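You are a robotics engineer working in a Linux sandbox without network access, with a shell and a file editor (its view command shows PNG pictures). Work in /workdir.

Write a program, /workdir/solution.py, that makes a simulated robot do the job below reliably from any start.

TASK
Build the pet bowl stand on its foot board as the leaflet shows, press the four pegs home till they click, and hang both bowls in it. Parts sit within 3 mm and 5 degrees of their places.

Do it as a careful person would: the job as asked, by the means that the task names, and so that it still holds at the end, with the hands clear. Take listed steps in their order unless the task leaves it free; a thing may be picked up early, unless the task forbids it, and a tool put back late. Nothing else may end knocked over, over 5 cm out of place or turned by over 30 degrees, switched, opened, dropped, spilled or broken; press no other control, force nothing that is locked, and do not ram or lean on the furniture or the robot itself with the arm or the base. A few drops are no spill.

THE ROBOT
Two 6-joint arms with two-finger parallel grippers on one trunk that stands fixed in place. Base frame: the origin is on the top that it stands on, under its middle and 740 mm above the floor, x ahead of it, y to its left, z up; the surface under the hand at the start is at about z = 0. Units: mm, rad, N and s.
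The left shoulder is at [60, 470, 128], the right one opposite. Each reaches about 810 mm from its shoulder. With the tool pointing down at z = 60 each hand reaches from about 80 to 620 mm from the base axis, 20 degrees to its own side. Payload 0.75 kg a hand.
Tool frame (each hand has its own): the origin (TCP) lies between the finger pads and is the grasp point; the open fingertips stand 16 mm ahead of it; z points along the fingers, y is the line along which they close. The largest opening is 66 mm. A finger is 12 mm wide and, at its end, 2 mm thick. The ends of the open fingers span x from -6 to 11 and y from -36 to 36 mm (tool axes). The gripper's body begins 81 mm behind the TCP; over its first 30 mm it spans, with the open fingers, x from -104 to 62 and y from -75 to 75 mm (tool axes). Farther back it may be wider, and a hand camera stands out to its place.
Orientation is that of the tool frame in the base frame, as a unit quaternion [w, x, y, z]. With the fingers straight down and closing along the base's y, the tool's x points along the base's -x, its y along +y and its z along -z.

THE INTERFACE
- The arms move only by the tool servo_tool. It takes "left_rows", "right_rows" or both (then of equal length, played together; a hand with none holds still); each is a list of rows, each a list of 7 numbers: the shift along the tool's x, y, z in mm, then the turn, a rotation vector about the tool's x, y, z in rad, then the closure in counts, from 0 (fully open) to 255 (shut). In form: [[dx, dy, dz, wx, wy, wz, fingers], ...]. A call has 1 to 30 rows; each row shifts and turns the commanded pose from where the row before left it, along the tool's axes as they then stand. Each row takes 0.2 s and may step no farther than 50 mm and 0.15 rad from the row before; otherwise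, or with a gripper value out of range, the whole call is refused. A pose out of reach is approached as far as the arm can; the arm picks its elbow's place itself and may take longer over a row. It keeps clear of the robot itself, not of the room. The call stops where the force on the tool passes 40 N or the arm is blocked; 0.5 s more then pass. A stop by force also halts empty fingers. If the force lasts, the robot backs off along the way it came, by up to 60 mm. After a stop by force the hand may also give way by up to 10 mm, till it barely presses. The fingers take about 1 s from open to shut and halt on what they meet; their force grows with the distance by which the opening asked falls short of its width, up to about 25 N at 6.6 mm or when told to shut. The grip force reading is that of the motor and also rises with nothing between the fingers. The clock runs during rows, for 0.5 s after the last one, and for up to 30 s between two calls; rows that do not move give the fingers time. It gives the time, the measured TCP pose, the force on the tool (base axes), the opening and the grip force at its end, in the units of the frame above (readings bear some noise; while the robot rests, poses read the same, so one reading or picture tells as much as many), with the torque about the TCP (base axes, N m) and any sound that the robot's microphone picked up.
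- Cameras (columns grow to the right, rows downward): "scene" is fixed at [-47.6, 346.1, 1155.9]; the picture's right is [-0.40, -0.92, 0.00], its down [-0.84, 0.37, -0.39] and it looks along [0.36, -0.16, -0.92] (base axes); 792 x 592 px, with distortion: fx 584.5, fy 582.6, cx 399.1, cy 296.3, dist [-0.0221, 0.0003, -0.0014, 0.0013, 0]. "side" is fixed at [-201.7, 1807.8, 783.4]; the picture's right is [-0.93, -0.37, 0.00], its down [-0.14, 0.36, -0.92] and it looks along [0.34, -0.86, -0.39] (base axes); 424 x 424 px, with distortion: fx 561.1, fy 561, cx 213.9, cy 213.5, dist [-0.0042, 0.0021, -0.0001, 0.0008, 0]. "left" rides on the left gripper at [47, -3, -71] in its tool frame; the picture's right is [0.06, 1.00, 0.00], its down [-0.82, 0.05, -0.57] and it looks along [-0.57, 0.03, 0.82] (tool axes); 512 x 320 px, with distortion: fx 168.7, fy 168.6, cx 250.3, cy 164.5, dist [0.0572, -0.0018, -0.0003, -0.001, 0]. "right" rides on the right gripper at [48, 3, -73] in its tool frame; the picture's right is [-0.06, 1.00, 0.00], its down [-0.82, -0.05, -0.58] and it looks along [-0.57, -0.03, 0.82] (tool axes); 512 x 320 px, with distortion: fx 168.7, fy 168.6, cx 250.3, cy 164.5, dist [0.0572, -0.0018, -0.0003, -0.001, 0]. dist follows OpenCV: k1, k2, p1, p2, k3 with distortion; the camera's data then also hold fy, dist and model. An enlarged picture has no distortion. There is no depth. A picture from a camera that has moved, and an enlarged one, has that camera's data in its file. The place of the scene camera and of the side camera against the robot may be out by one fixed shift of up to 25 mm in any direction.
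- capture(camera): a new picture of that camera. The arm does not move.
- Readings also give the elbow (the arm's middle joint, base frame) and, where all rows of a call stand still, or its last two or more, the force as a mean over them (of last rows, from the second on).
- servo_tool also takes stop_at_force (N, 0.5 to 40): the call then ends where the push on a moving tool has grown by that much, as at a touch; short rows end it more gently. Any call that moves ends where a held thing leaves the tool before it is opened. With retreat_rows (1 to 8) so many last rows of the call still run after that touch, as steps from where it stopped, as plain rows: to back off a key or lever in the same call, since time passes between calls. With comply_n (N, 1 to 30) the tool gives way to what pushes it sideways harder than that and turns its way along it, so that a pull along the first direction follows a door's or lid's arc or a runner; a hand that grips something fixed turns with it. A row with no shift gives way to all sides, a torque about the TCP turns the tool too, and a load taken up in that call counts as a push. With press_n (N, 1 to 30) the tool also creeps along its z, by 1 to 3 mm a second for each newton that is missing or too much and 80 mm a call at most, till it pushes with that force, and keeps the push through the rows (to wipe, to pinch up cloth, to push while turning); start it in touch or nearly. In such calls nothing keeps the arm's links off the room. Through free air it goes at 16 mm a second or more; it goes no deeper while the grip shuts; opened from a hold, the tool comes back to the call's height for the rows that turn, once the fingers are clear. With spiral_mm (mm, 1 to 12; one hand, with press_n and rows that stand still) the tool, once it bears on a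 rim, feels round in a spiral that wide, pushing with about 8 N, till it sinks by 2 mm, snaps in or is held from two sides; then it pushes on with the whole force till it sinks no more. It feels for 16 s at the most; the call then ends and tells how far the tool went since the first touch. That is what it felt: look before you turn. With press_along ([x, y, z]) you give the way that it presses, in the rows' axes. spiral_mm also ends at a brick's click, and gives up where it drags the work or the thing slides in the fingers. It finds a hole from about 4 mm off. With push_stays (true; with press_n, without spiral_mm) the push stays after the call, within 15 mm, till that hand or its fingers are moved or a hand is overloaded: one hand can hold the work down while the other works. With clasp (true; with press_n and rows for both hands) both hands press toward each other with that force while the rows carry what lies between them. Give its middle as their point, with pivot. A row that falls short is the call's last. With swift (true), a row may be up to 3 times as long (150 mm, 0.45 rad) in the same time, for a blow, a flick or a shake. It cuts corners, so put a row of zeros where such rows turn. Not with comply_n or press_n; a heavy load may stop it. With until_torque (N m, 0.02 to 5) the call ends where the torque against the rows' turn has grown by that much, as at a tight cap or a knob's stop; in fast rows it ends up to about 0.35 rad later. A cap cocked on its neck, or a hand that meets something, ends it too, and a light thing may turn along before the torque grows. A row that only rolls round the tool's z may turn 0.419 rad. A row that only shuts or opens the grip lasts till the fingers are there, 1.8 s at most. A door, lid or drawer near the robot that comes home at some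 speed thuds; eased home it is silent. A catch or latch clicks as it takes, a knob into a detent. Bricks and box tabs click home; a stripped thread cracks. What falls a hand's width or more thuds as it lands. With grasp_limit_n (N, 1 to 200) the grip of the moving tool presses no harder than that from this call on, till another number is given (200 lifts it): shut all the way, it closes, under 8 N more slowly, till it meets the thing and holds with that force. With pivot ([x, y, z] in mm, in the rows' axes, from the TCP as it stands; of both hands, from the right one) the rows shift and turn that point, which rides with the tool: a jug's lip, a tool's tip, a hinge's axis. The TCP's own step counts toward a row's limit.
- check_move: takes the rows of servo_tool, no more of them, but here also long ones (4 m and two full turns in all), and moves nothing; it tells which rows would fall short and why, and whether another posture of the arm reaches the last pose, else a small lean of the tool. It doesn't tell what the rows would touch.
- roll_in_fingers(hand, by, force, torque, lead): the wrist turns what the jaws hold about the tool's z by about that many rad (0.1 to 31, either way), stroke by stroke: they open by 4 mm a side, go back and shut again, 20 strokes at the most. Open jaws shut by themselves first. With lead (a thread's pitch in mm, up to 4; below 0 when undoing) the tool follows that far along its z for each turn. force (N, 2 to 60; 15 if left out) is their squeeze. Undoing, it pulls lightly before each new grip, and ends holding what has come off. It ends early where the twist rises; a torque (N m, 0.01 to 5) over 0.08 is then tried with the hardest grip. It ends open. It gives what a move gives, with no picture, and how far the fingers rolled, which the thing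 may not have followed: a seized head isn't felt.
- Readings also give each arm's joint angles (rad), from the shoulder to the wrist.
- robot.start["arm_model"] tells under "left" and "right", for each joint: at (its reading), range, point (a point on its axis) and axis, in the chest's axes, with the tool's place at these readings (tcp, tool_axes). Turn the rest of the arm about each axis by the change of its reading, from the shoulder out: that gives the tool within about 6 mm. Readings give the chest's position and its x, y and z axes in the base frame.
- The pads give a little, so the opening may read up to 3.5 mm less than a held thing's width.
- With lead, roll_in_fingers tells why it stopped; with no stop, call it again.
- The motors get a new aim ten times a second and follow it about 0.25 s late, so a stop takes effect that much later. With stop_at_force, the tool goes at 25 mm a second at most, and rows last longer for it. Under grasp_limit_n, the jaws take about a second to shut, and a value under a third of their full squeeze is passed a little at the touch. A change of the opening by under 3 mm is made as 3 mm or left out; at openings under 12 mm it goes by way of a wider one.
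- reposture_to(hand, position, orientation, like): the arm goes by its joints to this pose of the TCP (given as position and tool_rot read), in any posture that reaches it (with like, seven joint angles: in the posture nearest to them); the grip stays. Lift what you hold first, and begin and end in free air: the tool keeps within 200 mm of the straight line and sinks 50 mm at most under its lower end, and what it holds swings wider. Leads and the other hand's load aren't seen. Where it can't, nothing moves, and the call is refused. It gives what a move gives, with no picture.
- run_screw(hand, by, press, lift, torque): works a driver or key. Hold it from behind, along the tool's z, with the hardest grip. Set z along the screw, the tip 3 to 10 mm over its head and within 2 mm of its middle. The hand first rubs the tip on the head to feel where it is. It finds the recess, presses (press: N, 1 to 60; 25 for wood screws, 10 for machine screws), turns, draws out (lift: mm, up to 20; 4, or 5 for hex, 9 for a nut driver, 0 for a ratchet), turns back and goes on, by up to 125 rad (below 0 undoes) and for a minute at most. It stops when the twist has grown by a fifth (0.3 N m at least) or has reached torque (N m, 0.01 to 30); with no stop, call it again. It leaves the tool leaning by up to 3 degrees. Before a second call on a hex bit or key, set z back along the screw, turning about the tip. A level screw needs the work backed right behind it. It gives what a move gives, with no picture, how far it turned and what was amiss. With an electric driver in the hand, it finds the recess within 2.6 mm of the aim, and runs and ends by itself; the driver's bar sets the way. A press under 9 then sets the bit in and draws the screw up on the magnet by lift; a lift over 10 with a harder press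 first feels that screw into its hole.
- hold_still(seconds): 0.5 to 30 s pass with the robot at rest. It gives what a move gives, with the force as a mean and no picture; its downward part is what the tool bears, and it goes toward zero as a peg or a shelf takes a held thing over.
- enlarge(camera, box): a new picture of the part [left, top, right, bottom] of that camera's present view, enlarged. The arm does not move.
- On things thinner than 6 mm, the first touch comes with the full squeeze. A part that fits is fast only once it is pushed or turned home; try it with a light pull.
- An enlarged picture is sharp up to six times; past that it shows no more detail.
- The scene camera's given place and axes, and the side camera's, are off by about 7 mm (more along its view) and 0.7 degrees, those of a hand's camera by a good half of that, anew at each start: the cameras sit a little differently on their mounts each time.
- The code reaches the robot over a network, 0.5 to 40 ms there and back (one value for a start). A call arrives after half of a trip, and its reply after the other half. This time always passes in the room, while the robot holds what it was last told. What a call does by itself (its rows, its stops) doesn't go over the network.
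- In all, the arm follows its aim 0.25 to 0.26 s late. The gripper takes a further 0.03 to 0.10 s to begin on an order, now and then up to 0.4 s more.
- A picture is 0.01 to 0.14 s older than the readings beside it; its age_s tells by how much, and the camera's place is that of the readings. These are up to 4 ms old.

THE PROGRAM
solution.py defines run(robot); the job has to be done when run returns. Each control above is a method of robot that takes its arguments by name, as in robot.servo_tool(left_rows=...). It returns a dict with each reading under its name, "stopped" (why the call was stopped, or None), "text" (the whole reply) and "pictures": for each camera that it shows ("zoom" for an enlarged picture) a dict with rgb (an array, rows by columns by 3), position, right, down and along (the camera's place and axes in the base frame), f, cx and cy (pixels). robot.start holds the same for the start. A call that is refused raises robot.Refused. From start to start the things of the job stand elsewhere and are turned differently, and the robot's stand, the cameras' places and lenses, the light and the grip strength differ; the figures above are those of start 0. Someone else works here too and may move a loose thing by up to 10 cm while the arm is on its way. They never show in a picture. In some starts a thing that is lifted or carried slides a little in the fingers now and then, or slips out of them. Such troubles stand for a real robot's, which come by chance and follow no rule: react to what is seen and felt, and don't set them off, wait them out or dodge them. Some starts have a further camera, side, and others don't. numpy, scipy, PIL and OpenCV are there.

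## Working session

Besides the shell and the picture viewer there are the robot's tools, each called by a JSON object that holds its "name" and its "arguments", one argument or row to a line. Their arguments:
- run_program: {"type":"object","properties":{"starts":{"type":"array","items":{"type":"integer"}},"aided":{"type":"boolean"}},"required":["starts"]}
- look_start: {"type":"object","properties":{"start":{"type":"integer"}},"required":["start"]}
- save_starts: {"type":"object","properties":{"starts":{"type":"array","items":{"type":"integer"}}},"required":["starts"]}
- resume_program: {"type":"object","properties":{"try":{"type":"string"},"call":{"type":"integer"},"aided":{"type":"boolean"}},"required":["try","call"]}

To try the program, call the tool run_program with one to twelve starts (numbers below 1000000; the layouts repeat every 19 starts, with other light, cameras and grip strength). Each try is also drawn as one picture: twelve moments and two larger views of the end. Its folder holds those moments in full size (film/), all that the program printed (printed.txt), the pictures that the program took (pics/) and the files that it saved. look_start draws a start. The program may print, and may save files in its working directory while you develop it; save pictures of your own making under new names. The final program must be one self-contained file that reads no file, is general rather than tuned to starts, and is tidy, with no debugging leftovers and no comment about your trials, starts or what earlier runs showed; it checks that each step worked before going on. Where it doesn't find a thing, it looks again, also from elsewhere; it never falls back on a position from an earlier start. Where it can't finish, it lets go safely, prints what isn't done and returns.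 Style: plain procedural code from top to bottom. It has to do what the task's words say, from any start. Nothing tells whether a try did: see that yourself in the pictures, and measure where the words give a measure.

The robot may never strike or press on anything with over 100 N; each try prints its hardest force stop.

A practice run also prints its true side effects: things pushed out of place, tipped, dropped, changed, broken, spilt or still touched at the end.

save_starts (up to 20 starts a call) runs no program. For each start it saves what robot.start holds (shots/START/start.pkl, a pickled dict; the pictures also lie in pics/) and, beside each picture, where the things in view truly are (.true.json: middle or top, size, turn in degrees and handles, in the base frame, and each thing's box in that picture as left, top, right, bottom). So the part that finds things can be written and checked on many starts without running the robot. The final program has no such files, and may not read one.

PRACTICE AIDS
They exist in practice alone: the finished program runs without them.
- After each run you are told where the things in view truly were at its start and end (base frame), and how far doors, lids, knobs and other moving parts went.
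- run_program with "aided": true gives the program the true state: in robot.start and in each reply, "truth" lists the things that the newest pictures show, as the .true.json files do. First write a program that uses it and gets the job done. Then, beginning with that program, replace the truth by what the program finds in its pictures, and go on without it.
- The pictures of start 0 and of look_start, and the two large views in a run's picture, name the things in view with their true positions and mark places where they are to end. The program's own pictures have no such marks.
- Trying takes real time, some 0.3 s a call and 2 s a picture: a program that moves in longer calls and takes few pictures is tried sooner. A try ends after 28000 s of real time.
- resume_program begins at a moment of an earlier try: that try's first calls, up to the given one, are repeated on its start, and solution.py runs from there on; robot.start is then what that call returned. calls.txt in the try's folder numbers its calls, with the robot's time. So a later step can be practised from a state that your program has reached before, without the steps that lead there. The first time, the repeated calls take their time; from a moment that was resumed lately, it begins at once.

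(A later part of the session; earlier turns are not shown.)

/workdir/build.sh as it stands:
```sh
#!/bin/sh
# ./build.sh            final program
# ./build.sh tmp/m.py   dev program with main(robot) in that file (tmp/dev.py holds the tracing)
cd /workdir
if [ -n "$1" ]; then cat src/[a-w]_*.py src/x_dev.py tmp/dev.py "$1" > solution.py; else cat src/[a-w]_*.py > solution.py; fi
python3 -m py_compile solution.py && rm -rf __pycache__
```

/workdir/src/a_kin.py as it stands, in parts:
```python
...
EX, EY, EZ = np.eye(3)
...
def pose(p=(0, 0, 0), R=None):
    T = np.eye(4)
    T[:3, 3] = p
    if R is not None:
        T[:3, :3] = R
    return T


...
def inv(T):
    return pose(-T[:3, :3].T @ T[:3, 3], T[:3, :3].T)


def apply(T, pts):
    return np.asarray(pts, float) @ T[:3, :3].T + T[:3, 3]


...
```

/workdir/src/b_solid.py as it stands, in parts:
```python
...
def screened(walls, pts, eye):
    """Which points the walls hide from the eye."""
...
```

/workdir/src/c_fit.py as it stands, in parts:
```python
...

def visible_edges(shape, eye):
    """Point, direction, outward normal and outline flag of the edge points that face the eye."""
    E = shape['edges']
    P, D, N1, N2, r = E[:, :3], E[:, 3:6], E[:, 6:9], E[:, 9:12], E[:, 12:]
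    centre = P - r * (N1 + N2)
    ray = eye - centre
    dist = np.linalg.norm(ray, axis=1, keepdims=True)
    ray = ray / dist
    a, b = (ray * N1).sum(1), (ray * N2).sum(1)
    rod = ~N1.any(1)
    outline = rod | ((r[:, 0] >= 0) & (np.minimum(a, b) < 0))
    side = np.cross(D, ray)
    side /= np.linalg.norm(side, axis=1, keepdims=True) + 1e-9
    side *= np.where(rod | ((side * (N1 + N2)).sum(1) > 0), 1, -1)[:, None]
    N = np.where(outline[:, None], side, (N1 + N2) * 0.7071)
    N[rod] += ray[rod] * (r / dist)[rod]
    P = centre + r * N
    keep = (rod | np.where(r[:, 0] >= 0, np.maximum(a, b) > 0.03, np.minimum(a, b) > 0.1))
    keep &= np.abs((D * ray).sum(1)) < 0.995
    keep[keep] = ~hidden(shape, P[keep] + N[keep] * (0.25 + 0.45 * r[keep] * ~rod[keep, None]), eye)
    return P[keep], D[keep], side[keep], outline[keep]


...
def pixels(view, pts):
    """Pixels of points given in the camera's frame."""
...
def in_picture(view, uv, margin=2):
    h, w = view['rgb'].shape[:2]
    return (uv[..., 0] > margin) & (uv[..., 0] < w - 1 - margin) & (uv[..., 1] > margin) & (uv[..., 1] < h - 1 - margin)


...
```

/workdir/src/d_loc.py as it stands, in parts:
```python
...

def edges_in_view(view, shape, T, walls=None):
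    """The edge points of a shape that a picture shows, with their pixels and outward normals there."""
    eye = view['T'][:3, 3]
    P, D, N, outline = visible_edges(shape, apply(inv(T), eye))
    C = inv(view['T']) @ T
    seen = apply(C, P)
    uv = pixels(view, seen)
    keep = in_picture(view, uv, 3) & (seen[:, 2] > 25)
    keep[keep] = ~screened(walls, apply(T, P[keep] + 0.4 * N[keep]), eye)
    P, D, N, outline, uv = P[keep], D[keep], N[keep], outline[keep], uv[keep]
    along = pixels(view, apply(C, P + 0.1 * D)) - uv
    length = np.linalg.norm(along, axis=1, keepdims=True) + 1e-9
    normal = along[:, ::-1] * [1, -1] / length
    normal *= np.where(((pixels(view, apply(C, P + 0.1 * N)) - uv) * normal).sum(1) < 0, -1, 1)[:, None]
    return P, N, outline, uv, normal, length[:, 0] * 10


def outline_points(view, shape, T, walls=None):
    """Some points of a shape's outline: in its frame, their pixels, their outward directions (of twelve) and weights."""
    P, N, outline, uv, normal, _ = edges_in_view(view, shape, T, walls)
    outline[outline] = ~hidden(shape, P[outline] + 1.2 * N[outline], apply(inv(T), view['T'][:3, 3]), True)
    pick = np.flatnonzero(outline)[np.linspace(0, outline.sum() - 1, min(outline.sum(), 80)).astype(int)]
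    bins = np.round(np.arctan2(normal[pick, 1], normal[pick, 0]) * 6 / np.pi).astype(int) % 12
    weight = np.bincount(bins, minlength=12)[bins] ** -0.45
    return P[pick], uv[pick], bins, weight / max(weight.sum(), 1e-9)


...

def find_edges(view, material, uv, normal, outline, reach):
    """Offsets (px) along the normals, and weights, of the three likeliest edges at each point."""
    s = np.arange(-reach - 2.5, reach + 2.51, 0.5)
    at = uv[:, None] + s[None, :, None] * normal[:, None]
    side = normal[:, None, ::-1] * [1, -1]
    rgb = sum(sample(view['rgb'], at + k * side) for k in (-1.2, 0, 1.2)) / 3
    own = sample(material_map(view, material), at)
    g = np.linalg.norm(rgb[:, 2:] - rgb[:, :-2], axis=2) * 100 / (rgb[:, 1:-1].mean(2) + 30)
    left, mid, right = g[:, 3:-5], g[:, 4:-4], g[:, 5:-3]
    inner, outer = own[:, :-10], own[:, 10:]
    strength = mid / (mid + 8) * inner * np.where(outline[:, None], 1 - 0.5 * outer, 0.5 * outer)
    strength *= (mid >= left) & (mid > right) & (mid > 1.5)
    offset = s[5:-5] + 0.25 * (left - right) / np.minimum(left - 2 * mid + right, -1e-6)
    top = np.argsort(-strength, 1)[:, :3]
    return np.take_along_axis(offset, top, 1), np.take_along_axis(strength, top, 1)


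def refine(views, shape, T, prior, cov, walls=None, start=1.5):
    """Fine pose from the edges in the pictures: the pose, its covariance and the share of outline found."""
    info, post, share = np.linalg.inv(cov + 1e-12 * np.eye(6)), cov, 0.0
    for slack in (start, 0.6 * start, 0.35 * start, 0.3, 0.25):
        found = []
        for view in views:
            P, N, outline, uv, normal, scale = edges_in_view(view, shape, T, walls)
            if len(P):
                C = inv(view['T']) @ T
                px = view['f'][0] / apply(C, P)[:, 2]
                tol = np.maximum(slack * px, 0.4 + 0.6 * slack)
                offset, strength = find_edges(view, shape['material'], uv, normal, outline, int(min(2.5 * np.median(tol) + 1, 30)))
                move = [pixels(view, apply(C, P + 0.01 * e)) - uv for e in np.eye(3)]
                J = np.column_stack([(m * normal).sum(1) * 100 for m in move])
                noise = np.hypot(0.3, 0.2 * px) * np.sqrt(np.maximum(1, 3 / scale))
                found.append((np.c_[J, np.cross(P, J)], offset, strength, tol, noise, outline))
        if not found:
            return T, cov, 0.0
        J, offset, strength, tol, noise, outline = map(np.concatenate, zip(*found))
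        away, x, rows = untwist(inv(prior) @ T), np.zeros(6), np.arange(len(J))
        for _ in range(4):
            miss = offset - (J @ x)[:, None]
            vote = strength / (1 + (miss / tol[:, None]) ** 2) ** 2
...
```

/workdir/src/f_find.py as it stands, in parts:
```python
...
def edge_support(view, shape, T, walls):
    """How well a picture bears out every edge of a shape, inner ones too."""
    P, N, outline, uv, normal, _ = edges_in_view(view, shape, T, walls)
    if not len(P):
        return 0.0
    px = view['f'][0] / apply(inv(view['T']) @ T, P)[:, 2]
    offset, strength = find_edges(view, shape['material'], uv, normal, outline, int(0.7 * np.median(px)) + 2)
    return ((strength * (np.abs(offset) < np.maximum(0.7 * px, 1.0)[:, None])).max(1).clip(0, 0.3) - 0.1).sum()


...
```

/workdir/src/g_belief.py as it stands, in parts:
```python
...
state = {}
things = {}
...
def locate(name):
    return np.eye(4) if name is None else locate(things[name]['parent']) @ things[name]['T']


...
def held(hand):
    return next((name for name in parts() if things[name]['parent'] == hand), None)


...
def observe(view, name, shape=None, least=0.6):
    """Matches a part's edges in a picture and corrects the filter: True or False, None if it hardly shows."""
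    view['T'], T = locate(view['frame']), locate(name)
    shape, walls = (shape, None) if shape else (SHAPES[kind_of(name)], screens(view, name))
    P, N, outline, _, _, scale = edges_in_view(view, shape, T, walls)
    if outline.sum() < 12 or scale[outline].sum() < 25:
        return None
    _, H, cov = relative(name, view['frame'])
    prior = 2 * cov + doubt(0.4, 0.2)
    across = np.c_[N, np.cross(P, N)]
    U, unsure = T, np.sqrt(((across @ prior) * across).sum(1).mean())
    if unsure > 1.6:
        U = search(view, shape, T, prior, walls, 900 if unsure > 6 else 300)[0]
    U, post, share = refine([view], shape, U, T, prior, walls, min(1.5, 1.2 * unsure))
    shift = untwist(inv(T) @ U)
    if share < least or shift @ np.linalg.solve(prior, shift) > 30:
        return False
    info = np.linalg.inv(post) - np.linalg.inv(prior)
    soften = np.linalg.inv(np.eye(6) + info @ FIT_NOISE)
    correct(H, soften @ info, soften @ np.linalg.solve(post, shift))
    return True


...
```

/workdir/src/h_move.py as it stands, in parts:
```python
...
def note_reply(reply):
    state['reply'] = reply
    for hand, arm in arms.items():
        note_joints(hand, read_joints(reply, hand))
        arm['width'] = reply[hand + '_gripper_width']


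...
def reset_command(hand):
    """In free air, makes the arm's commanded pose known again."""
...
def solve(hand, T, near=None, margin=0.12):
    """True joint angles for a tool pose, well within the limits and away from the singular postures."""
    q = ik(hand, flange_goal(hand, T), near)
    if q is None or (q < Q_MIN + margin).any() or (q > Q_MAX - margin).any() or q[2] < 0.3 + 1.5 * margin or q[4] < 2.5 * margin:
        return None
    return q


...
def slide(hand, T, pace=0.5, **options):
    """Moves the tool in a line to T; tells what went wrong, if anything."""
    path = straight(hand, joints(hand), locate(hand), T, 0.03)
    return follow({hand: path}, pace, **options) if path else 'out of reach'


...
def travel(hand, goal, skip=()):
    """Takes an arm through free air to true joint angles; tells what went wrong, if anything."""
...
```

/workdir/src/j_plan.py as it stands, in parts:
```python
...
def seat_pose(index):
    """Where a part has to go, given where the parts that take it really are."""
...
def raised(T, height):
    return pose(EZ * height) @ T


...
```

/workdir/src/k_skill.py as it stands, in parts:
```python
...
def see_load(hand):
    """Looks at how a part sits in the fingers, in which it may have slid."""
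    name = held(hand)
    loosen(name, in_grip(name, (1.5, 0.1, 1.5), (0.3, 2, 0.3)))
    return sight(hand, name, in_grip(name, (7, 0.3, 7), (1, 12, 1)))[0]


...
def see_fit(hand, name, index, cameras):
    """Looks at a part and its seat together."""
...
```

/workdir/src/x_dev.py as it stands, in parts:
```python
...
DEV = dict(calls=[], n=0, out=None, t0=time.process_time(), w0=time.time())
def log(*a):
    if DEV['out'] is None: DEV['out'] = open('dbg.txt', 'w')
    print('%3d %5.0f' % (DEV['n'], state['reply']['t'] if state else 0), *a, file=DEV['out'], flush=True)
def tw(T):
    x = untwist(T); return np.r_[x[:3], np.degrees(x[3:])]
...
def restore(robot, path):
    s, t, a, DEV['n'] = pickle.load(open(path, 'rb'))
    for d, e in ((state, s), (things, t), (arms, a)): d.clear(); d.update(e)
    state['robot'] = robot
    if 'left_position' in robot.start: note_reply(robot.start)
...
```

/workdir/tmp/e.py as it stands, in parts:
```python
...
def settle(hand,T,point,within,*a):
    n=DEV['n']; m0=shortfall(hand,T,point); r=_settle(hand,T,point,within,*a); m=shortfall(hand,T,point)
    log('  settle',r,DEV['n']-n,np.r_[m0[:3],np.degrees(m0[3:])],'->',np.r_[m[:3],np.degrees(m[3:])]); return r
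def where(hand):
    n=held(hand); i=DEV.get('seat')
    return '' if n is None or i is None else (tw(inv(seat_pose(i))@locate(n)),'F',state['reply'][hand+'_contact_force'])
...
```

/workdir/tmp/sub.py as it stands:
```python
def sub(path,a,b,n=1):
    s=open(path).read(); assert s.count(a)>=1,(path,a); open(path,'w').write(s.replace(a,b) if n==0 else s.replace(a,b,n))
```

View /workdir/runs/013_start9/film.png

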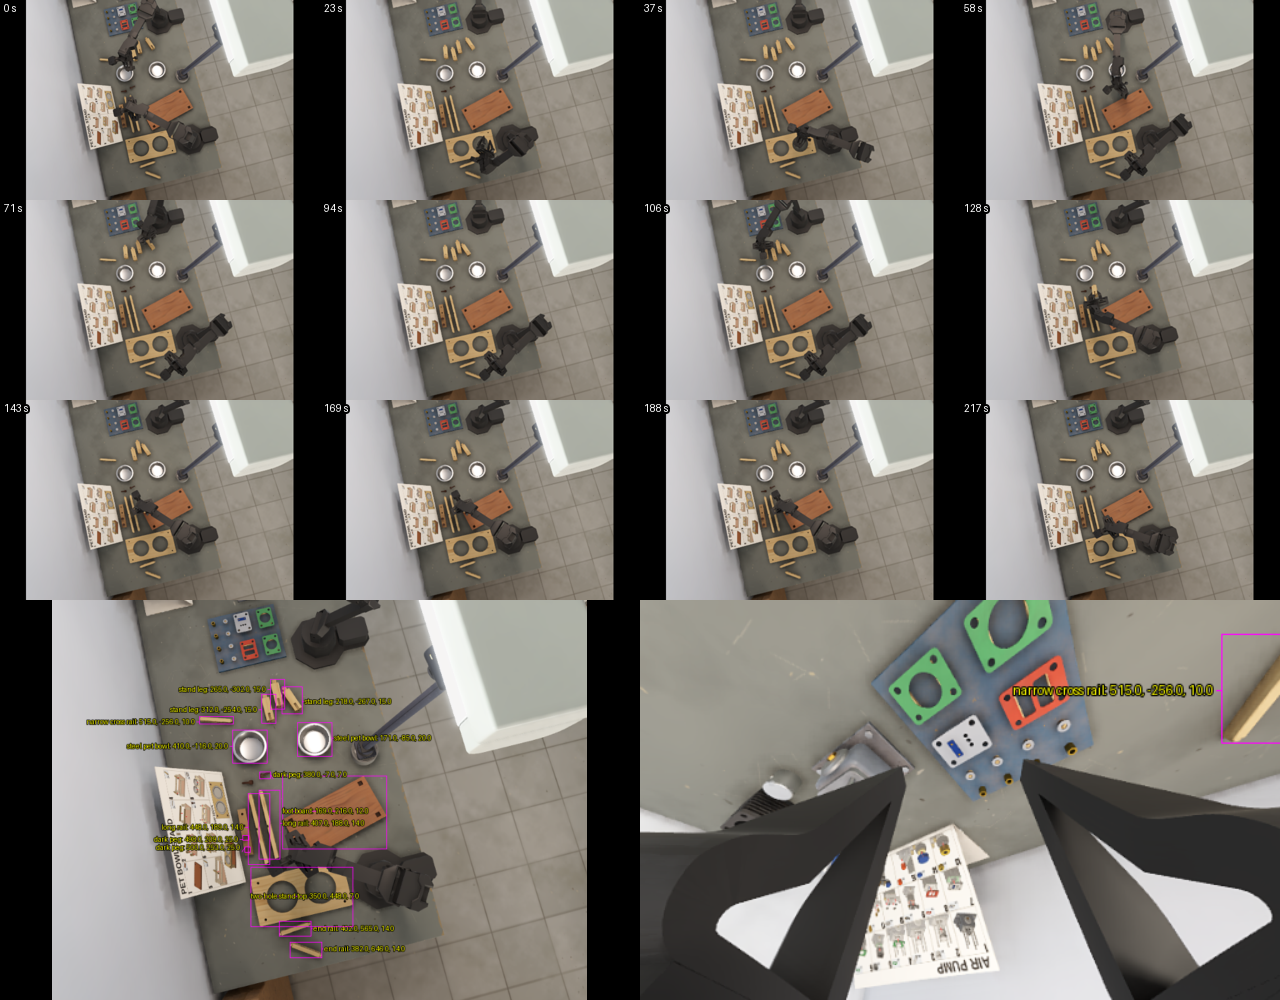

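```bash
cd /workdir && for r in 013_start9 013_start0; do echo $r; grep -E "dip|bear|SEATED|STEP|REPLY" runs/$r/dbg.txt | sed 's/  */ /g; s/None//' | awk '{k=$3; if(k=="dip"){last=$0; c++} else {if(last)print last; last=""; print}; if(k=="dip"&&c%3==0){print last; last=""}}' | cut -c1-120; done; grep -E "settle " runs/013_start0/dbg.txt | sed 's/  */ /g' | head -24
```

```text
013_start9
 51 64 STEP {'do': 'pick', 'hand': 'right', 'name': 'leg 4', 'opening': 58, 'cost': np.float64(1.0467535421041771), 'cha
 61 74 STEP {'do': 'pass', 'hand': 'right', 'cost': np.float64(1.0200361584334063), 'chain': [('right', 68), ('left', 34
 62 74 REPLY servo_tool ['stopped in row 6 (right hand): the held thing left the tool; the commanded pose is now the mea
 72 88 STEP {'do': 'pick', 'hand': 'right', 'name': 'leg 2', 'opening': 48, 'cost': np.float64(1.4133533616419212), 'cha
 83 107 STEP {'do': 'pass', 'hand': 'right', 'cost': np.float64(1.158417335499642), 'chain': [('right', 68), ('left', 41
 97 128 STEP {'do': 'place', 'hand': 'left', 'seat': 3, 'opening': 56.9, 'cost': np.float64(0.00015639034229738302), 'ch
110 142 dip 7.9  [-0.7 0.1 16.7 0.2 -0.3 -0.1] F [-3.1, 4.6, 10.6]
134 162 dip 8.2  [-1.8 -1.1 16.9 -0.3 -0.5 -0.3] F [-6.1, 7.4, 7.8]
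151 174 dip 8.7  [-1.2 -2.1 17.4 0.7 -0.4 -0.3] F [-3.5, 5.1, 11.0]
167 187 dip 8.8  [-1.8 -1.7 17.5 0.3 -0.3 -0.1] F [-5.2, 4.0, 11.1]
179 195 dip 9.0  [-0.3 -0.3 17.8 0.5 -0.5 -0.3] F [-4.0, 4.0, 12.4]
182 197 STEP {'do': 'place', 'hand': 'left', 'seat': 4, 'opening': 56.9, 'cost': np.float64(0.0016997127233599344), 'cha
198 211 dip 4.7  [-1.5 0.8 11.7 -1. -1.5 -0.2] F [-1.5, 1.4, 1.2]
199 213 bear 5  [-0.6 0.3 -1.1 -0.4 -0.4 -0.1] F [4.4, -1.6, 12.8]
204 217 SEATED [-0.5 0. -0.6 0.2 -0.1 -0.6]
013_start0
 57 72 STEP {'do': 'pick', 'hand': 'right', 'name': 'leg 2', 'opening': 58, 'cost': np.float64(1.055633856880745), 'chai
 67 84 STEP {'do': 'pass', 'hand': 'right', 'cost': np.float64(1.07509032484448), 'chain': [('right', 68), ('left', 34)]
 82 106 STEP {'do': 'place', 'hand': 'left', 'seat': 1, 'opening': 57.2, 'cost': np.float64(0.00033056616143648405), 'ch
 94 117 dip 7.6  [ 0.3 -2.2 16.3 1.4 -0.1 0.7] F [-2.6, 7.8, 17.5]
105 125 dip 7.4  [-1.2 -2.4 16.4 1.7 -0.1 0.3] F [-2.1, 8.4, 14.2]
117 134 dip 7.1  [ 0.4 -0.1 15.9 1.1 0.3 1. ] F [-0.5, 7.7, 14.8]
131 144 dip 7.3  [-0.9 -2.6 15.9 1.8 -0.4 0.2] F [-1.9, 6.1, 17.7]
142 152 dip 7.3  [-0.2 -2.5 16. 1.6 -0.1 0.4] F [-1.8, 9.2, 17.2]
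145 154 STEP {'do': 'place', 'hand': 'left', 'seat': 1, 'opening': 57.2, 'cost': np.float64(0.5002469014307566), 'chain'
155 160 dip 7.5  [ 0. 0.1 16.3 0.9 -0.2 0.4] F [-1.4, 4.8, 16.3]
168 170 dip 7.3  [-0.6 -1.1 16. 1.2 0.5 1.1] F [-0.7, 4.7, 19.5]
181 179 dip 7.2  [ 0.3 -1.6 16. 1.1 0.4 0.5] F [-0.9, 9.9, 15.4]
192 187 dip 7.3  [-0.4 -3.3 16. 1.4 0.2 0.3] F [-2.4, 9.4, 15.3]
206 198 dip 7.0  [ 0.1 0.4 15.9 1.2 -0.1 1.1] F [-0.7, 6.4, 17.7]
209 200 STEP {'do': 'place', 'hand': 'left', 'seat': 1, 'opening': 57.2, 'cost': np.float64(1.0013740749232127), 'chain'
221 208 dip 7.3  [-1.3 -0.8 16. 1.1 -0.1 0.2] F [-0.6, 6.8, 16.9]
233 217 dip 7.1  [-1.1 -0.7 15.8 1.3 0.3 0.4] F [-1.7, 8.7, 16.2]
243 224 dip 7.2  [-1.3 -2.7 15.9 1.3 -0.1 -0. ] F [-1.3, 10.0, 15.8]
258 235 dip 7.0  [-0.1 -3. 16. 1.4 0.1 1.1] F [-1.4, 8.6, 16.2]
271 245 dip 7.0  [-0.7 -0.7 15.8 1. 0. 0.5] F [-0.3, 5.1, 17.3]
274 247 STEP {'do': 'place', 'hand': 'left', 'seat': 1, 'opening': 57.2, 'cost': np.float64(1.5022045495813665), 'chain'
288 257 dip 7.3  [ 0. -1.1 16. 1. -0.1 0.7] F [-0.4, 4.0, 17.8]
301 267 dip 7.1  [-0.5 -0.1 15.9 1.3 -0.1 0.6] F [-0.9, 6.0, 15.3]
313 276 dip 7.0  [-0. -0.8 15.8 1.1 -0. 0.7] F [-0.1, 3.2, 17.7]
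326 286 dip 6.9  [ 0.1 -0.6 15.6 0.9 0.2 0.4] F [-0.8, 3.4, 14.3]
338 294 dip 7.0  [-0.5 -1.7 15.7 1.4 -0. 0.2] F [-1.5, 6.8, 18.2]
 64 81 settle True 1 [-0.1 -0.8 -2.3 0. -0.3 -0. ] -> [ 0.1 1. -0.2 0.3 -0.4 0. ]
 77 97 settle True 2 [-1.3 1.1 -3.8 0.3 0.2 -0. ] -> [ 0.4 0.7 0.2 -0.1 0.1 0. ]
 90 113 settle True 1 [ 0.8 -0.5 -2.4 0.3 0.1 -0.3] -> [-0.2 -0.4 0.2 -0.1 -0.1 -0.6]
 91 113 settle True 0 [-0.1 -0.2 0. -0.1 -0.1 -0.7] -> [-0.1 -0.2 0. -0.1 -0.1 -0.7]
101 121 settle True 2 [-0.1 -0.3 -2.3 -0. 0.2 -0.3] -> [ 0.1 -0.2 0.9 -0.5 0.1 -0.3]
102 121 settle True 0 [ 0.3 -0.1 1. -0.6 0.1 -0.3] -> [ 0.3 -0.1 1. -0.6 0.1 -0.3]
113 129 settle True 3 [ 1.8 -0.9 -1.7 0. -0.2 0.2] -> [-0.2 -0.1 0.6 -0.4 -0.3 -0.8]
114 129 settle True 0 [-0.2 -0.2 0.6 -0.5 -0.2 -0.8] -> [-0.2 -0.2 0.6 -0.5 -0.2 -0.8]
127 140 settle True 5 [ 0.2 -3. -1.7 -0.1 0.3 0.2] -> [-0.3 -0.1 -0.3 -0.3 0.5 -0.3]
128 140 settle True 0 [ 0.1 -0. -0.2 -0.4 0.5 -0.3] -> [ 0.1 -0. -0.2 -0.4 0.5 -0.3]
138 148 settle True 2 [-0.1 -1.9 -0.9 -0.1 0.2 -0.1] -> [ 0.3 -0.2 -0.2 -0.2 0.2 -0.1]
139 148 settle True 0 [ 0.3 0.1 -0.3 -0.2 0.3 -0.2] -> [ 0.3 0.1 -0.3 -0.2 0.3 -0.2]
151 156 settle True 0 [ 0.4 -0.3 -0.7 0.1 0. -0.4] -> [ 0.4 -0.3 -0.7 0.1 0. -0.4]
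152 156 settle True 0 [ 0.5 -0.3 -0.5 0. 0. -0.3] -> [ 0.5 -0.3 -0.5 0. 0. -0.3]
164 166 settle True 4 [ 2.1 -1. -2.2 0.1 -0.1 -0.4] -> [ 0.1 0.2 -0.3 -0.1 -0.1 -1.1]
165 166 settle True 0 [ 0.2 0.2 -0.3 -0.2 -0.1 -1. ] -> [ 0.2 0.2 -0.3 -0.2 -0.1 -1. ]
177 175 settle True 4 [ 0.8 -1.9 -1. -0.1 0. 0.3] -> [-0.1 0.2 0.4 0.1 -0.3 -0.4]
178 175 settle True 0 [-0.2 0.3 0.3 0.1 -0.3 -0.3] -> [-0.2 0.3 0.3 0.1 -0.3 -0.3]
188 183 settle True 2 [ 0.2 -1.4 -1.1 -0. 0.1 -0.3] -> [-0.2 0.1 0.5 -0.1 -0. -0.3]
189 183 settle True 0 [ 0.1 0.4 0.6 -0.1 0. -0.3] -> [ 0.1 0.4 0.6 -0.1 0. -0.3]
202 194 settle True 5 [ 0.6 -0.3 -2.4 0.2 0.2 0. ] -> [-0.1 -0.2 -0.7 0. 0.3 -0.8]
203 194 settle True 0 [ 0.1 0.1 -0.6 0. 0.3 -0.9] -> [ 0.1 0.1 -0.6 0. 0.3 -0.9]
217 204 settle True 2 [-0.1 -0.3 -1.7 -0. 0.2 -0. ] -> [ 0.4 -0.4 -0.1 -0.2 0.1 -0.1]
218 204 settle True 0 [ 0.4 -0.2 -0. -0.3 0.2 -0.1] -> [ 0.4 -0.2 -0. -0.3 0.2 -0.1]
```

```bash
cd /workdir && ls runs/013_start0/dbg | sed -n 30,60p | tr '\n' ' '; python3 -c "
import cv2, numpy as np
ims=[cv2.imread('runs/013_start0/dbg/%03d.jpg'%n) for n in (88,91)]+[cv2.imread('runs/013_start9/dbg/%03d.jpg'%n) for n in (103,106)]
print([i.shape for i in ims])
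ims=[cv2.resize(i,(900,562)) if i.shape[1]!=1024 else i[:562,62:962] for i in ims]
cv2.imwrite('tmp/a.png',np.vstack([np.hstack(ims[:2]),np.hstack(ims[2:])]))
"
```

```text
075.jpg 082.jpg 084.jpg 085.jpg 086.jpg 088.jpg 089.jpg 091.jpg 095.jpg 096.jpg 098.jpg 099.jpg 102.jpg 106.jpg 107.jpg 109.jpg 110.jpg 114.jpg 118.jpg 119.jpg 121.jpg 122.jpg 128.jpg 132.jpg 133.jpg 135.jpg 136.jpg 139.jpg 143.jpg 144.jpg 146.jpg [(640, 1024, 3), (640, 1024, 3), (640, 1024, 3), (640, 1024, 3)]
```

View /workdir/tmp/a.png

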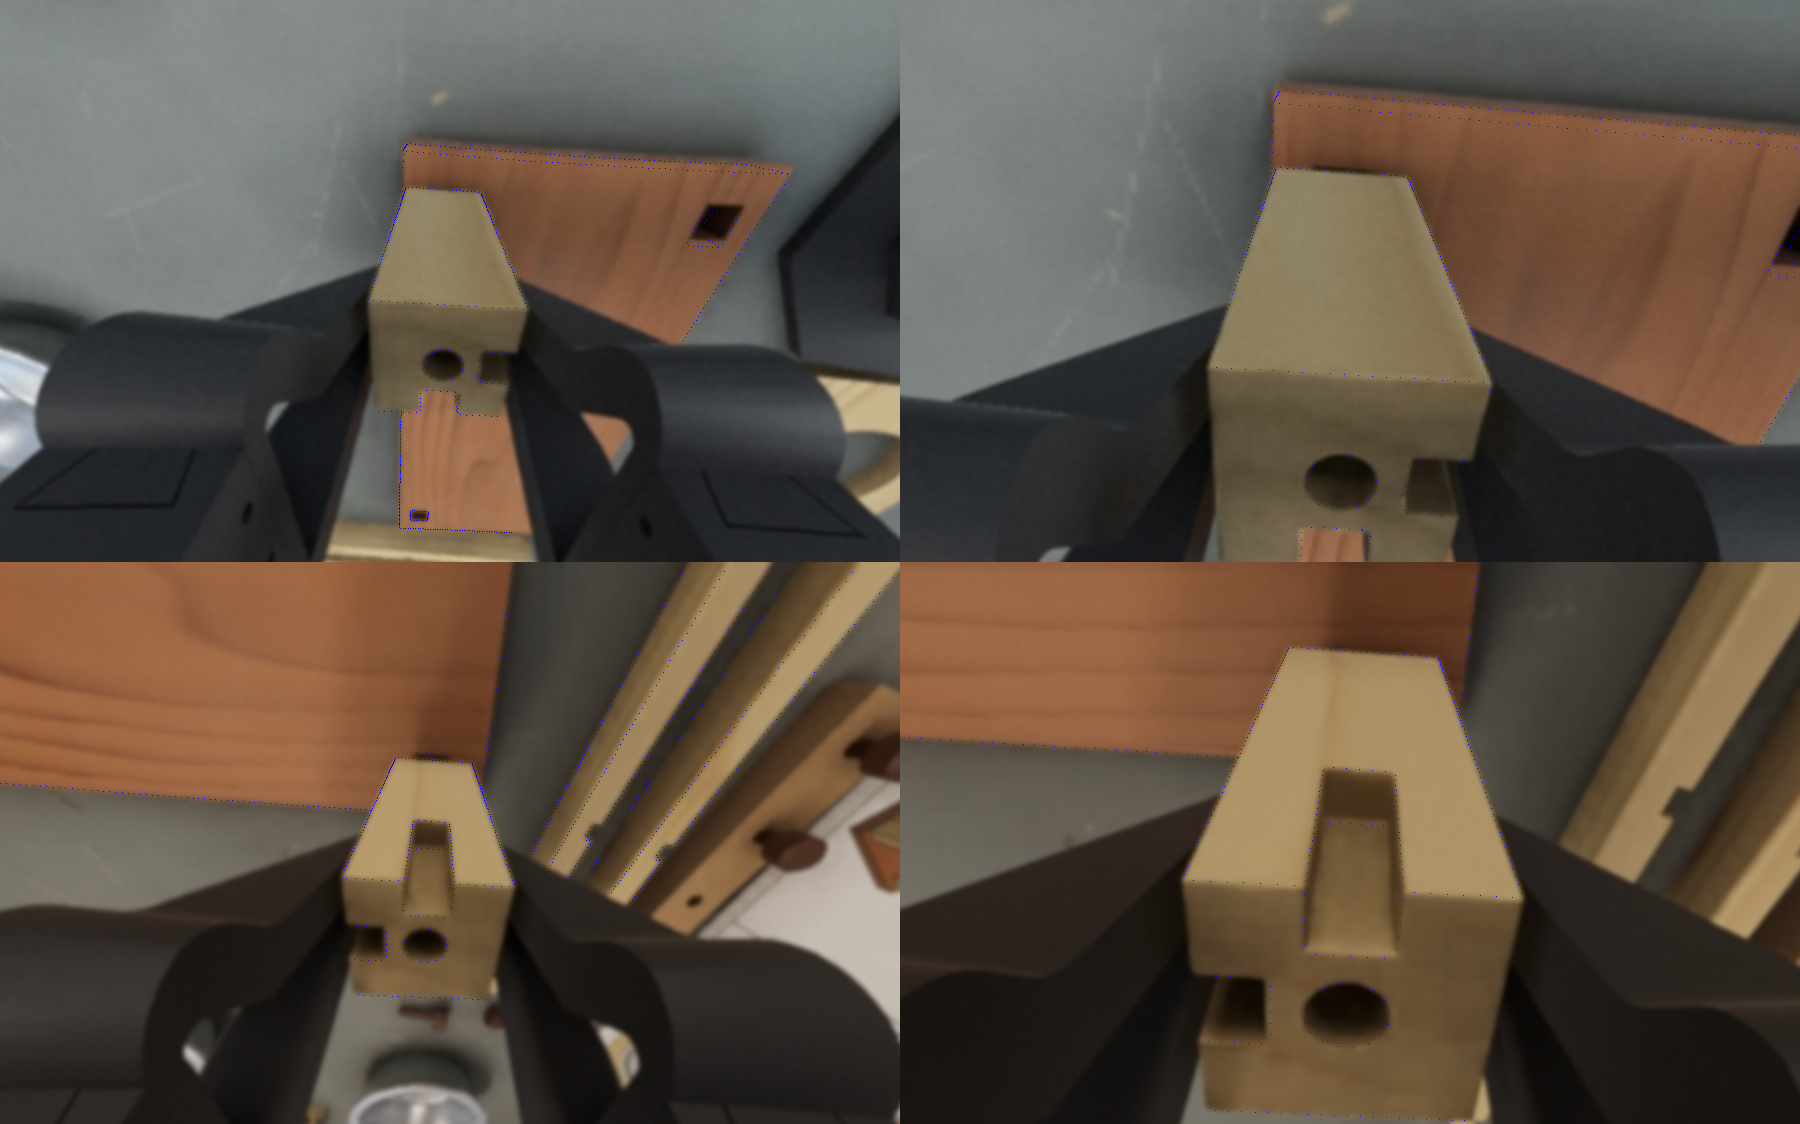

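```bash
cd /workdir && python3 - <<'EOF'
exec(open('tmp/sub.py').read())
sub('src/c_fit.py','''def visible_edges(shape, eye):
    """Point, direction, outward normal and outline flag of the edge points that face the eye."""''','''def visible_edges(shape, eye, up):
    """Point, direction, outward normal, outline flag and level (1 upper, -1 lower) of the edge points that face the eye."""''')
sub('src/c_fit.py',"    return P[keep], D[keep], side[keep], outline[keep]","""    level = ((N1 + N2) @ up * (r[:, 0] >= 0)).round() * (np.abs(D @ up) < 0.3)
    return P[keep], D[keep], side[keep], outline[keep], level[keep]""")
s=open('src/d_loc.py').read()
a=s.index('def edges_in_view'); b=s.index('def outline_points')
s=s[:a]+'''def edges_in_view(view, shape, T, walls=None, fine=True):
    """The edge points of a shape that a picture shows, with their pixels and outward normals there.

    For a fine fit, a lower edge is left out where the upper one, which always shows better, runs close beside it."""
    eye = view['T'][:3, 3]
    P, D, N, outline, level = visible_edges(shape, apply(inv(T), eye), T[2, :3])
    C = inv(view['T']) @ T
    seen = apply(C, P)
    uv = pixels(view, seen)
    along = pixels(view, apply(C, P + 0.1 * D)) - uv
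    length = np.linalg.norm(along, axis=1) + 1e-9
    normal = along[:, ::-1] * [1, -1] / length[:, None]
    normal *= np.where(((pixels(view, apply(C, P + 0.1 * N)) - uv) * normal).sum(1) < 0, -1, 1)[:, None]
    keep = in_picture(view, uv, 3) & (seen[:, 2] > 25)
    if fine:
        lower, upper = np.flatnonzero(keep & (level < 0)), np.flatnonzero(keep & (level > 0) & ~outline)
        apart = uv[lower, None] - uv[upper]
        near = np.maximum(7, 3 * view['f'][0] / seen[lower, 2:])
        beside = (np.abs((apart * normal[lower, None]).sum(2)) < near) & (np.abs(D[lower] @ D[upper].T) > 0.9)
        beside &= np.linalg.norm(apart, axis=2) < 1.5 * near + 1.5 * np.abs(P[lower] @ T[2, :3] - (P[upper] @ T[2, :3])[:, None]).T * view['f'][0] / seen[lower, 2:]
        keep[lower[beside.any(1)]], outline[upper[beside.any(0)]] = False, True
    keep[keep] = ~screened(walls, apply(T, P[keep] + 0.4 * N[keep]), eye)
    return P[keep], N[keep], outline[keep], uv[keep], normal[keep], length[keep] * 10, level[keep]


'''+s[b:]
open('src/d_loc.py','w').write(s)
sub('src/d_loc.py',"P, N, outline, uv, normal, _ = edges_in_view(view, shape, T, walls)\n    outline[outline]","P, N, outline, uv, normal, *_ = edges_in_view(view, shape, T, walls, False)\n    outline[outline]")
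sub('src/d_loc.py',"def find_edges(view, material, uv, normal, outline, reach):","def find_edges(view, material, uv, normal, outline, level, reach):")
sub('src/d_loc.py',"    strength = mid / (mid + 8) * inner * np.where(outline[:, None], 1 - 0.5 * outer, 0.5 * outer)\n","""    sides = np.where(outline[:, None], inner * (1 - 0.5 * outer), 0.5 * inner * outer)
    strength = mid / (mid + 10) * np.where(level[:, None] > 0, np.maximum(sides, 0.8 * np.maximum(inner, outer * ~outline[:, None])), sides)
""")
sub('src/d_loc.py',"P, N, outline, uv, normal, scale = edges_in_view(view, shape, T, walls)","P, N, outline, uv, normal, scale, level = edges_in_view(view, shape, T, walls)")
sub('src/d_loc.py',"uv, normal, outline, int(min(2.5","uv, normal, outline, level, int(min(2.5")
sub('src/d_loc.py',"noise = np.hypot(0.3, 0.2 * px) * np.sqrt(np.maximum(1, 3 / scale))","noise = np.hypot(0.3, 0.2 * px) * np.sqrt(np.maximum(1, 3 / scale)) * np.where((level < 0) & (apply(T, P)[:, 2] < 5), 2.5, 1)")
sub('src/f_find.py',"P, N, outline, uv, normal, _ = edges_in_view(view, shape, T, walls)","P, N, outline, uv, normal, _, level = edges_in_view(view, shape, T, walls)")
sub('src/f_find.py',"uv, normal, outline, int(0.7","uv, normal, outline, level, int(0.7")
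sub('src/g_belief.py',"P, N, outline, _, _, scale = edges_in_view(view, shape, T, walls)","P, N, outline, _, _, scale, _ = edges_in_view(view, shape, T, walls)")
EOF
cat > tmp/m.py <<'EOF'
def tipoff(name,i):
    X=inv(seat_pose(i))@locate(name); return np.r_[apply(X,(0,0,-53.5))+[0,0,53.5],tw(X)[3:]]
def main(robot):
    restore(robot,'/workdir/runs/013_start9/ck_97.pkl')
    hand='left'; name=held(hand); i=3; DEV['seat']=i
    tool_at=lambda h,o=(0,0): raised(seat_pose(i),h)@pose((*o,0))@inv(things[name]['T'])
    travel(hand,solve(hand,tool_at(47))); see_load(hand); see_fit(hand,name,i,[(hand,1)])
    for o,w,f in (((1.5,0),4,10),((0,-1.5),8,10),((-1.5,1.5),12,10),((1,1),6,5),((2,-1),3,5),((0,0),2,3)):
        foot=apply(things[name]['T'],-EZ*53.5)
        slide(hand,tool_at(21,o),.2); see_fit(hand,name,i,[(hand,1)]); settle(hand,tool_at(19.5,o),foot,(.5,1,1,1),6); see_fit(hand,name,i,[(hand,4)])
        log('BEFORE',o,w,f,tipoff(name,i)); t=state['reply']['t']
        r=robot.servo_tool(left_rows=[[0,0,0,0,0,0,255]]*2,press_n=f,spiral_mm=w); note_reply(r)
        see_load(hand); see_fit(hand,name,i,[(hand,4)])
        log('AFTER',round(r['t']-t,1),r['stopped'],tipoff(name,i),r['left_contact_force'])
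        r=robot.servo_tool(left_rows=[[0,0,-6,0,0,0,255]]*10); note_reply(r); log('UP',tipoff(name,i))
        reset_command(hand); slide(hand,tool_at(47),.3); see_load(hand)
EOF
./build.sh tmp/m.py
```

```text
(no output)
```

{"name": "resume_program", "arguments": {
  "try": "013_start9",
  "call": 97
}}

```text
start 9: the program ran to its end; ended at 304 s after 84 calls; force stops 0; side effects: stand leg3 is still touched; picture: runs/014_start9/film.png
truly, at the start (base frame, mm): foot board middle [169.0, 216.0, 12.0], turned 15.0 degrees; stand leg middle [177.0, -307.0, 15.0], turned -151.0 degrees; stand leg middle [263.0, -301.0, 15.0], turned -170.0 degrees; stand leg middle [312.0, -254.0, 15.0], turned -170.0 degrees; stand leg middle [369.0, -286.0, 15.0], turned -178.0 degrees; long rail middle [407.0, 188.0, 14.0], turned -89.0 degrees; end rail middle [402.0, 565.0, 14.0], turned -175.0 degrees; long rail middle [448.0, 189.0, 14.0], turned -89.0 degrees; end rail middle [382.0, 646.0, 14.0], turned 146.0 degrees; narrow cross rail middle [515.0, -256.0, 10.0], turned 162.0 degrees; two-hole stand top middle [350.0, 448.0, 7.0], turned -1.0 degrees; steel pet bowl middle [171.0, -85.0, 20.0], turned -111.0 degrees; steel pet bowl middle [410.0, -116.0, 20.0], turned -89.0 degrees; dark peg middle [500.0, 253.0, 25.0], turned -93.0 degrees; dark peg middle [498.0, 209.0, 25.0], turned -93.0 degrees; dark peg middle [380.0, -7.0, 7.0], turned 144.0 degrees
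truly, at the end (base frame, mm): foot board middle [186.0, 223.0, 12.0], turned 16.0 degrees; stand leg middle [218.0, -267.0, 15.0], turned -151.0 degrees; stand leg middle [265.0, -302.0, 15.0], turned -170.0 degrees; stand leg middle [312.0, -254.0, 15.0], turned -170.0 degrees; stand leg middle [328.0, 191.0, 106.0], turned 106.0 degrees; long rail middle [407.0, 188.0, 14.0], turned -89.0 degrees; end rail middle [402.0, 565.0, 14.0], turned -175.0 degrees; long rail middle [448.0, 189.0, 14.0], turned -89.0 degrees; end rail middle [382.0, 646.0, 14.0], turned 146.0 degrees; narrow cross rail middle [515.0, -256.0, 10.0], turned 162.0 degrees; two-hole stand top middle [350.0, 448.0, 7.0], turned -1.0 degrees; steel pet bowl middle [171.0, -85.0, 20.0], turned -111.0 degrees; steel pet bowl middle [410.0, -116.0, 20.0], turned -89.0 degrees; dark peg middle [500.0, 253.0, 25.0], turned -93.0 degrees; dark peg middle [498.0, 209.0, 25.0], turned -93.0 degrees; dark peg middle [380.0, -7.0, 7.0], turned 144.0 degrees
cpu 5 wall 228
```

```bash
cd /workdir; grep -E "BEFORE|AFTER|UP|REPLY" runs/014_start9/dbg.txt | cut -c1-420; ls runs | tail; cat tmp/m.py; wc -l src/*.py
```

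```text
109   141 BEFORE (1.5, 0) 4 10 [ 0.  -0.3 19.4  0.3  0.2  0.6]
110   141 REPLY servo_tool ['the left tool went since the first touch: [1.6, 4.3, -0.5]']
112   160 AFTER 19.0 None [ 1.8 -0.3  0.2  1.6 -0.1  0.5] [-20.9, 3.0, 14.3]
113   163 UP [ 18.1 -14.6  31.    1.7  -3.6   0.7]
122   171 BEFORE (0, -1.5) 8 10 [-1.7 -2.3 19.7 -0.8 -0.2 -0.2]
123   171 REPLY servo_tool ['the left tool went since the first touch: [4.1, 6.5, -3.2]']
125   189 AFTER 17.8 None [ 5.6 -5.7 15.7  0.7 -1.3 -1.1] [-3.6, 2.9, 9.3]
126   192 UP [ 7.7 -6.7 55.2  1.6 -3.8 -0.5]
134   197 BEFORE (-1.5, 1.5) 12 10 [-3.4  0.8 20.2 -0.2 -0.1 -0.3]
135   197 REPLY servo_tool ['the left tool went since the first touch: [7.3, 2.0, -2.5]']
137   215 AFTER 17.6 None [-4.5 -7.9 16.   0.1 -1.7 -0.5] [-7.0, 8.0, 10.4]
138   218 UP [-2.3 -6.4 52.7  1.1 -4.3  0. ]
150   228 BEFORE (1, 1) 6 5 [-0.9  0.6 20.4 -0.   0.2 -0.1]
151   228 REPLY servo_tool ['the left tool went since the first touch: [2.4, -6.7, -1.0]']
153   246 AFTER 18.1 None [-5.4 -1.2 17.6 -2.  -2.1  0.1] [6.2, -1.1, 14.1]
154   248 UP [ 2.6  7.8 57.2 -0.5 -4.5  0.4]
162   255 BEFORE (2, -1) 3 5 [ 1.  -0.8 20.2  0.3  0.1 -0.1]
163   255 REPLY servo_tool ['the left tool went since the first touch: [-0.9, 1.1, -0.5]']
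165   272 AFTER 17.4 None [ 2.3 -0.4 17.5  0.1  0.2  0. ] [-2.3, 1.2, 0.7]
166   275 UP [11.7  2.5 62.2  1.  -1.6 -0.1]
174   281 BEFORE (0, 0) 2 3 [-0.6  0.3 19.   0.2 -0.3 -0.1]
175   281 REPLY servo_tool ['the left tool went since the first touch: [-1.4, 0.7, -0.1]']
177   299 AFTER 17.9 None [-2.8  0.1 18.  -0.1  0.5 -1.2] [-6.3, 6.2, 3.6]
178   302 UP [ 3.7  1.1 61.5  0.7 -1.3 -0.1]
007_start9
008_start9
009_start9
010_start9
011_start9
012_start0
012_start9
013_start0
013_start9
014_start9
def tipoff(name,i):
    X=inv(seat_pose(i))@locate(name); return np.r_[apply(X,(0,0,-53.5))+[0,0,53.5],tw(X)[3:]]
def main(robot):
    restore(robot,'/workdir/runs/013_start9/ck_97.pkl')
    hand='left'; name=held(hand); i=3; DEV['seat']=i
    tool_at=lambda h,o=(0,0): raised(seat_pose(i),h)@pose((*o,0))@inv(things[name]['T'])
    travel(hand,solve(hand,tool_at(47))); see_load(hand); see_fit(hand,name,i,[(hand,1)])
    for o,w,f in (((1.5,0),4,10),((0,-1.5),8,10),((-1.5,1.5),12,10),((1,1),6,5),((2,-1),3,5),((0,0),2,3)):
        foot=apply(things[name]['T'],-EZ*53.5)
        slide(hand,tool_at(21,o),.2); see_fit(hand,name,i,[(hand,1)]); settle(hand,tool_at(19.5,o),foot,(.5,1,1,1),6); see_fit(hand,name,i,[(hand,4)])
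        log('BEFORE',o,w,f,tipoff(name,i)); t=state['reply']['t']
        r=robot.servo_tool(left_rows=[[0,0,0,0,0,0,255]]*2,press_n=f,spiral_mm=w); note_reply(r)
        see_load(hand); see_fit(hand,name,i,[(hand,4)])
        log('AFTER',round(r['t']-t,1),r['stopped'],tipoff(name,i),r['left_contact_force'])
        r=robot.servo_tool(left_rows=[[0,0,-6,0,0,0,255]]*10); note_reply(r); log('UP',tipoff(name,i))
        reset_command(hand); slide(hand,tool_at(47),.3); see_load(hand)
  157 src/a_kin.py
   67 src/b_solid.py
  133 src/c_fit.py
  178 src/d_loc.py
   99 src/e_parts.py
  133 src/f_find.py
  203 src/g_belief.py
  238 src/h_move.py
  175 src/i_map.py
  252 src/j_plan.py
  264 src/k_skill.py
   12 src/tools.py
   71 src/x_dev.py
 1982 total
```

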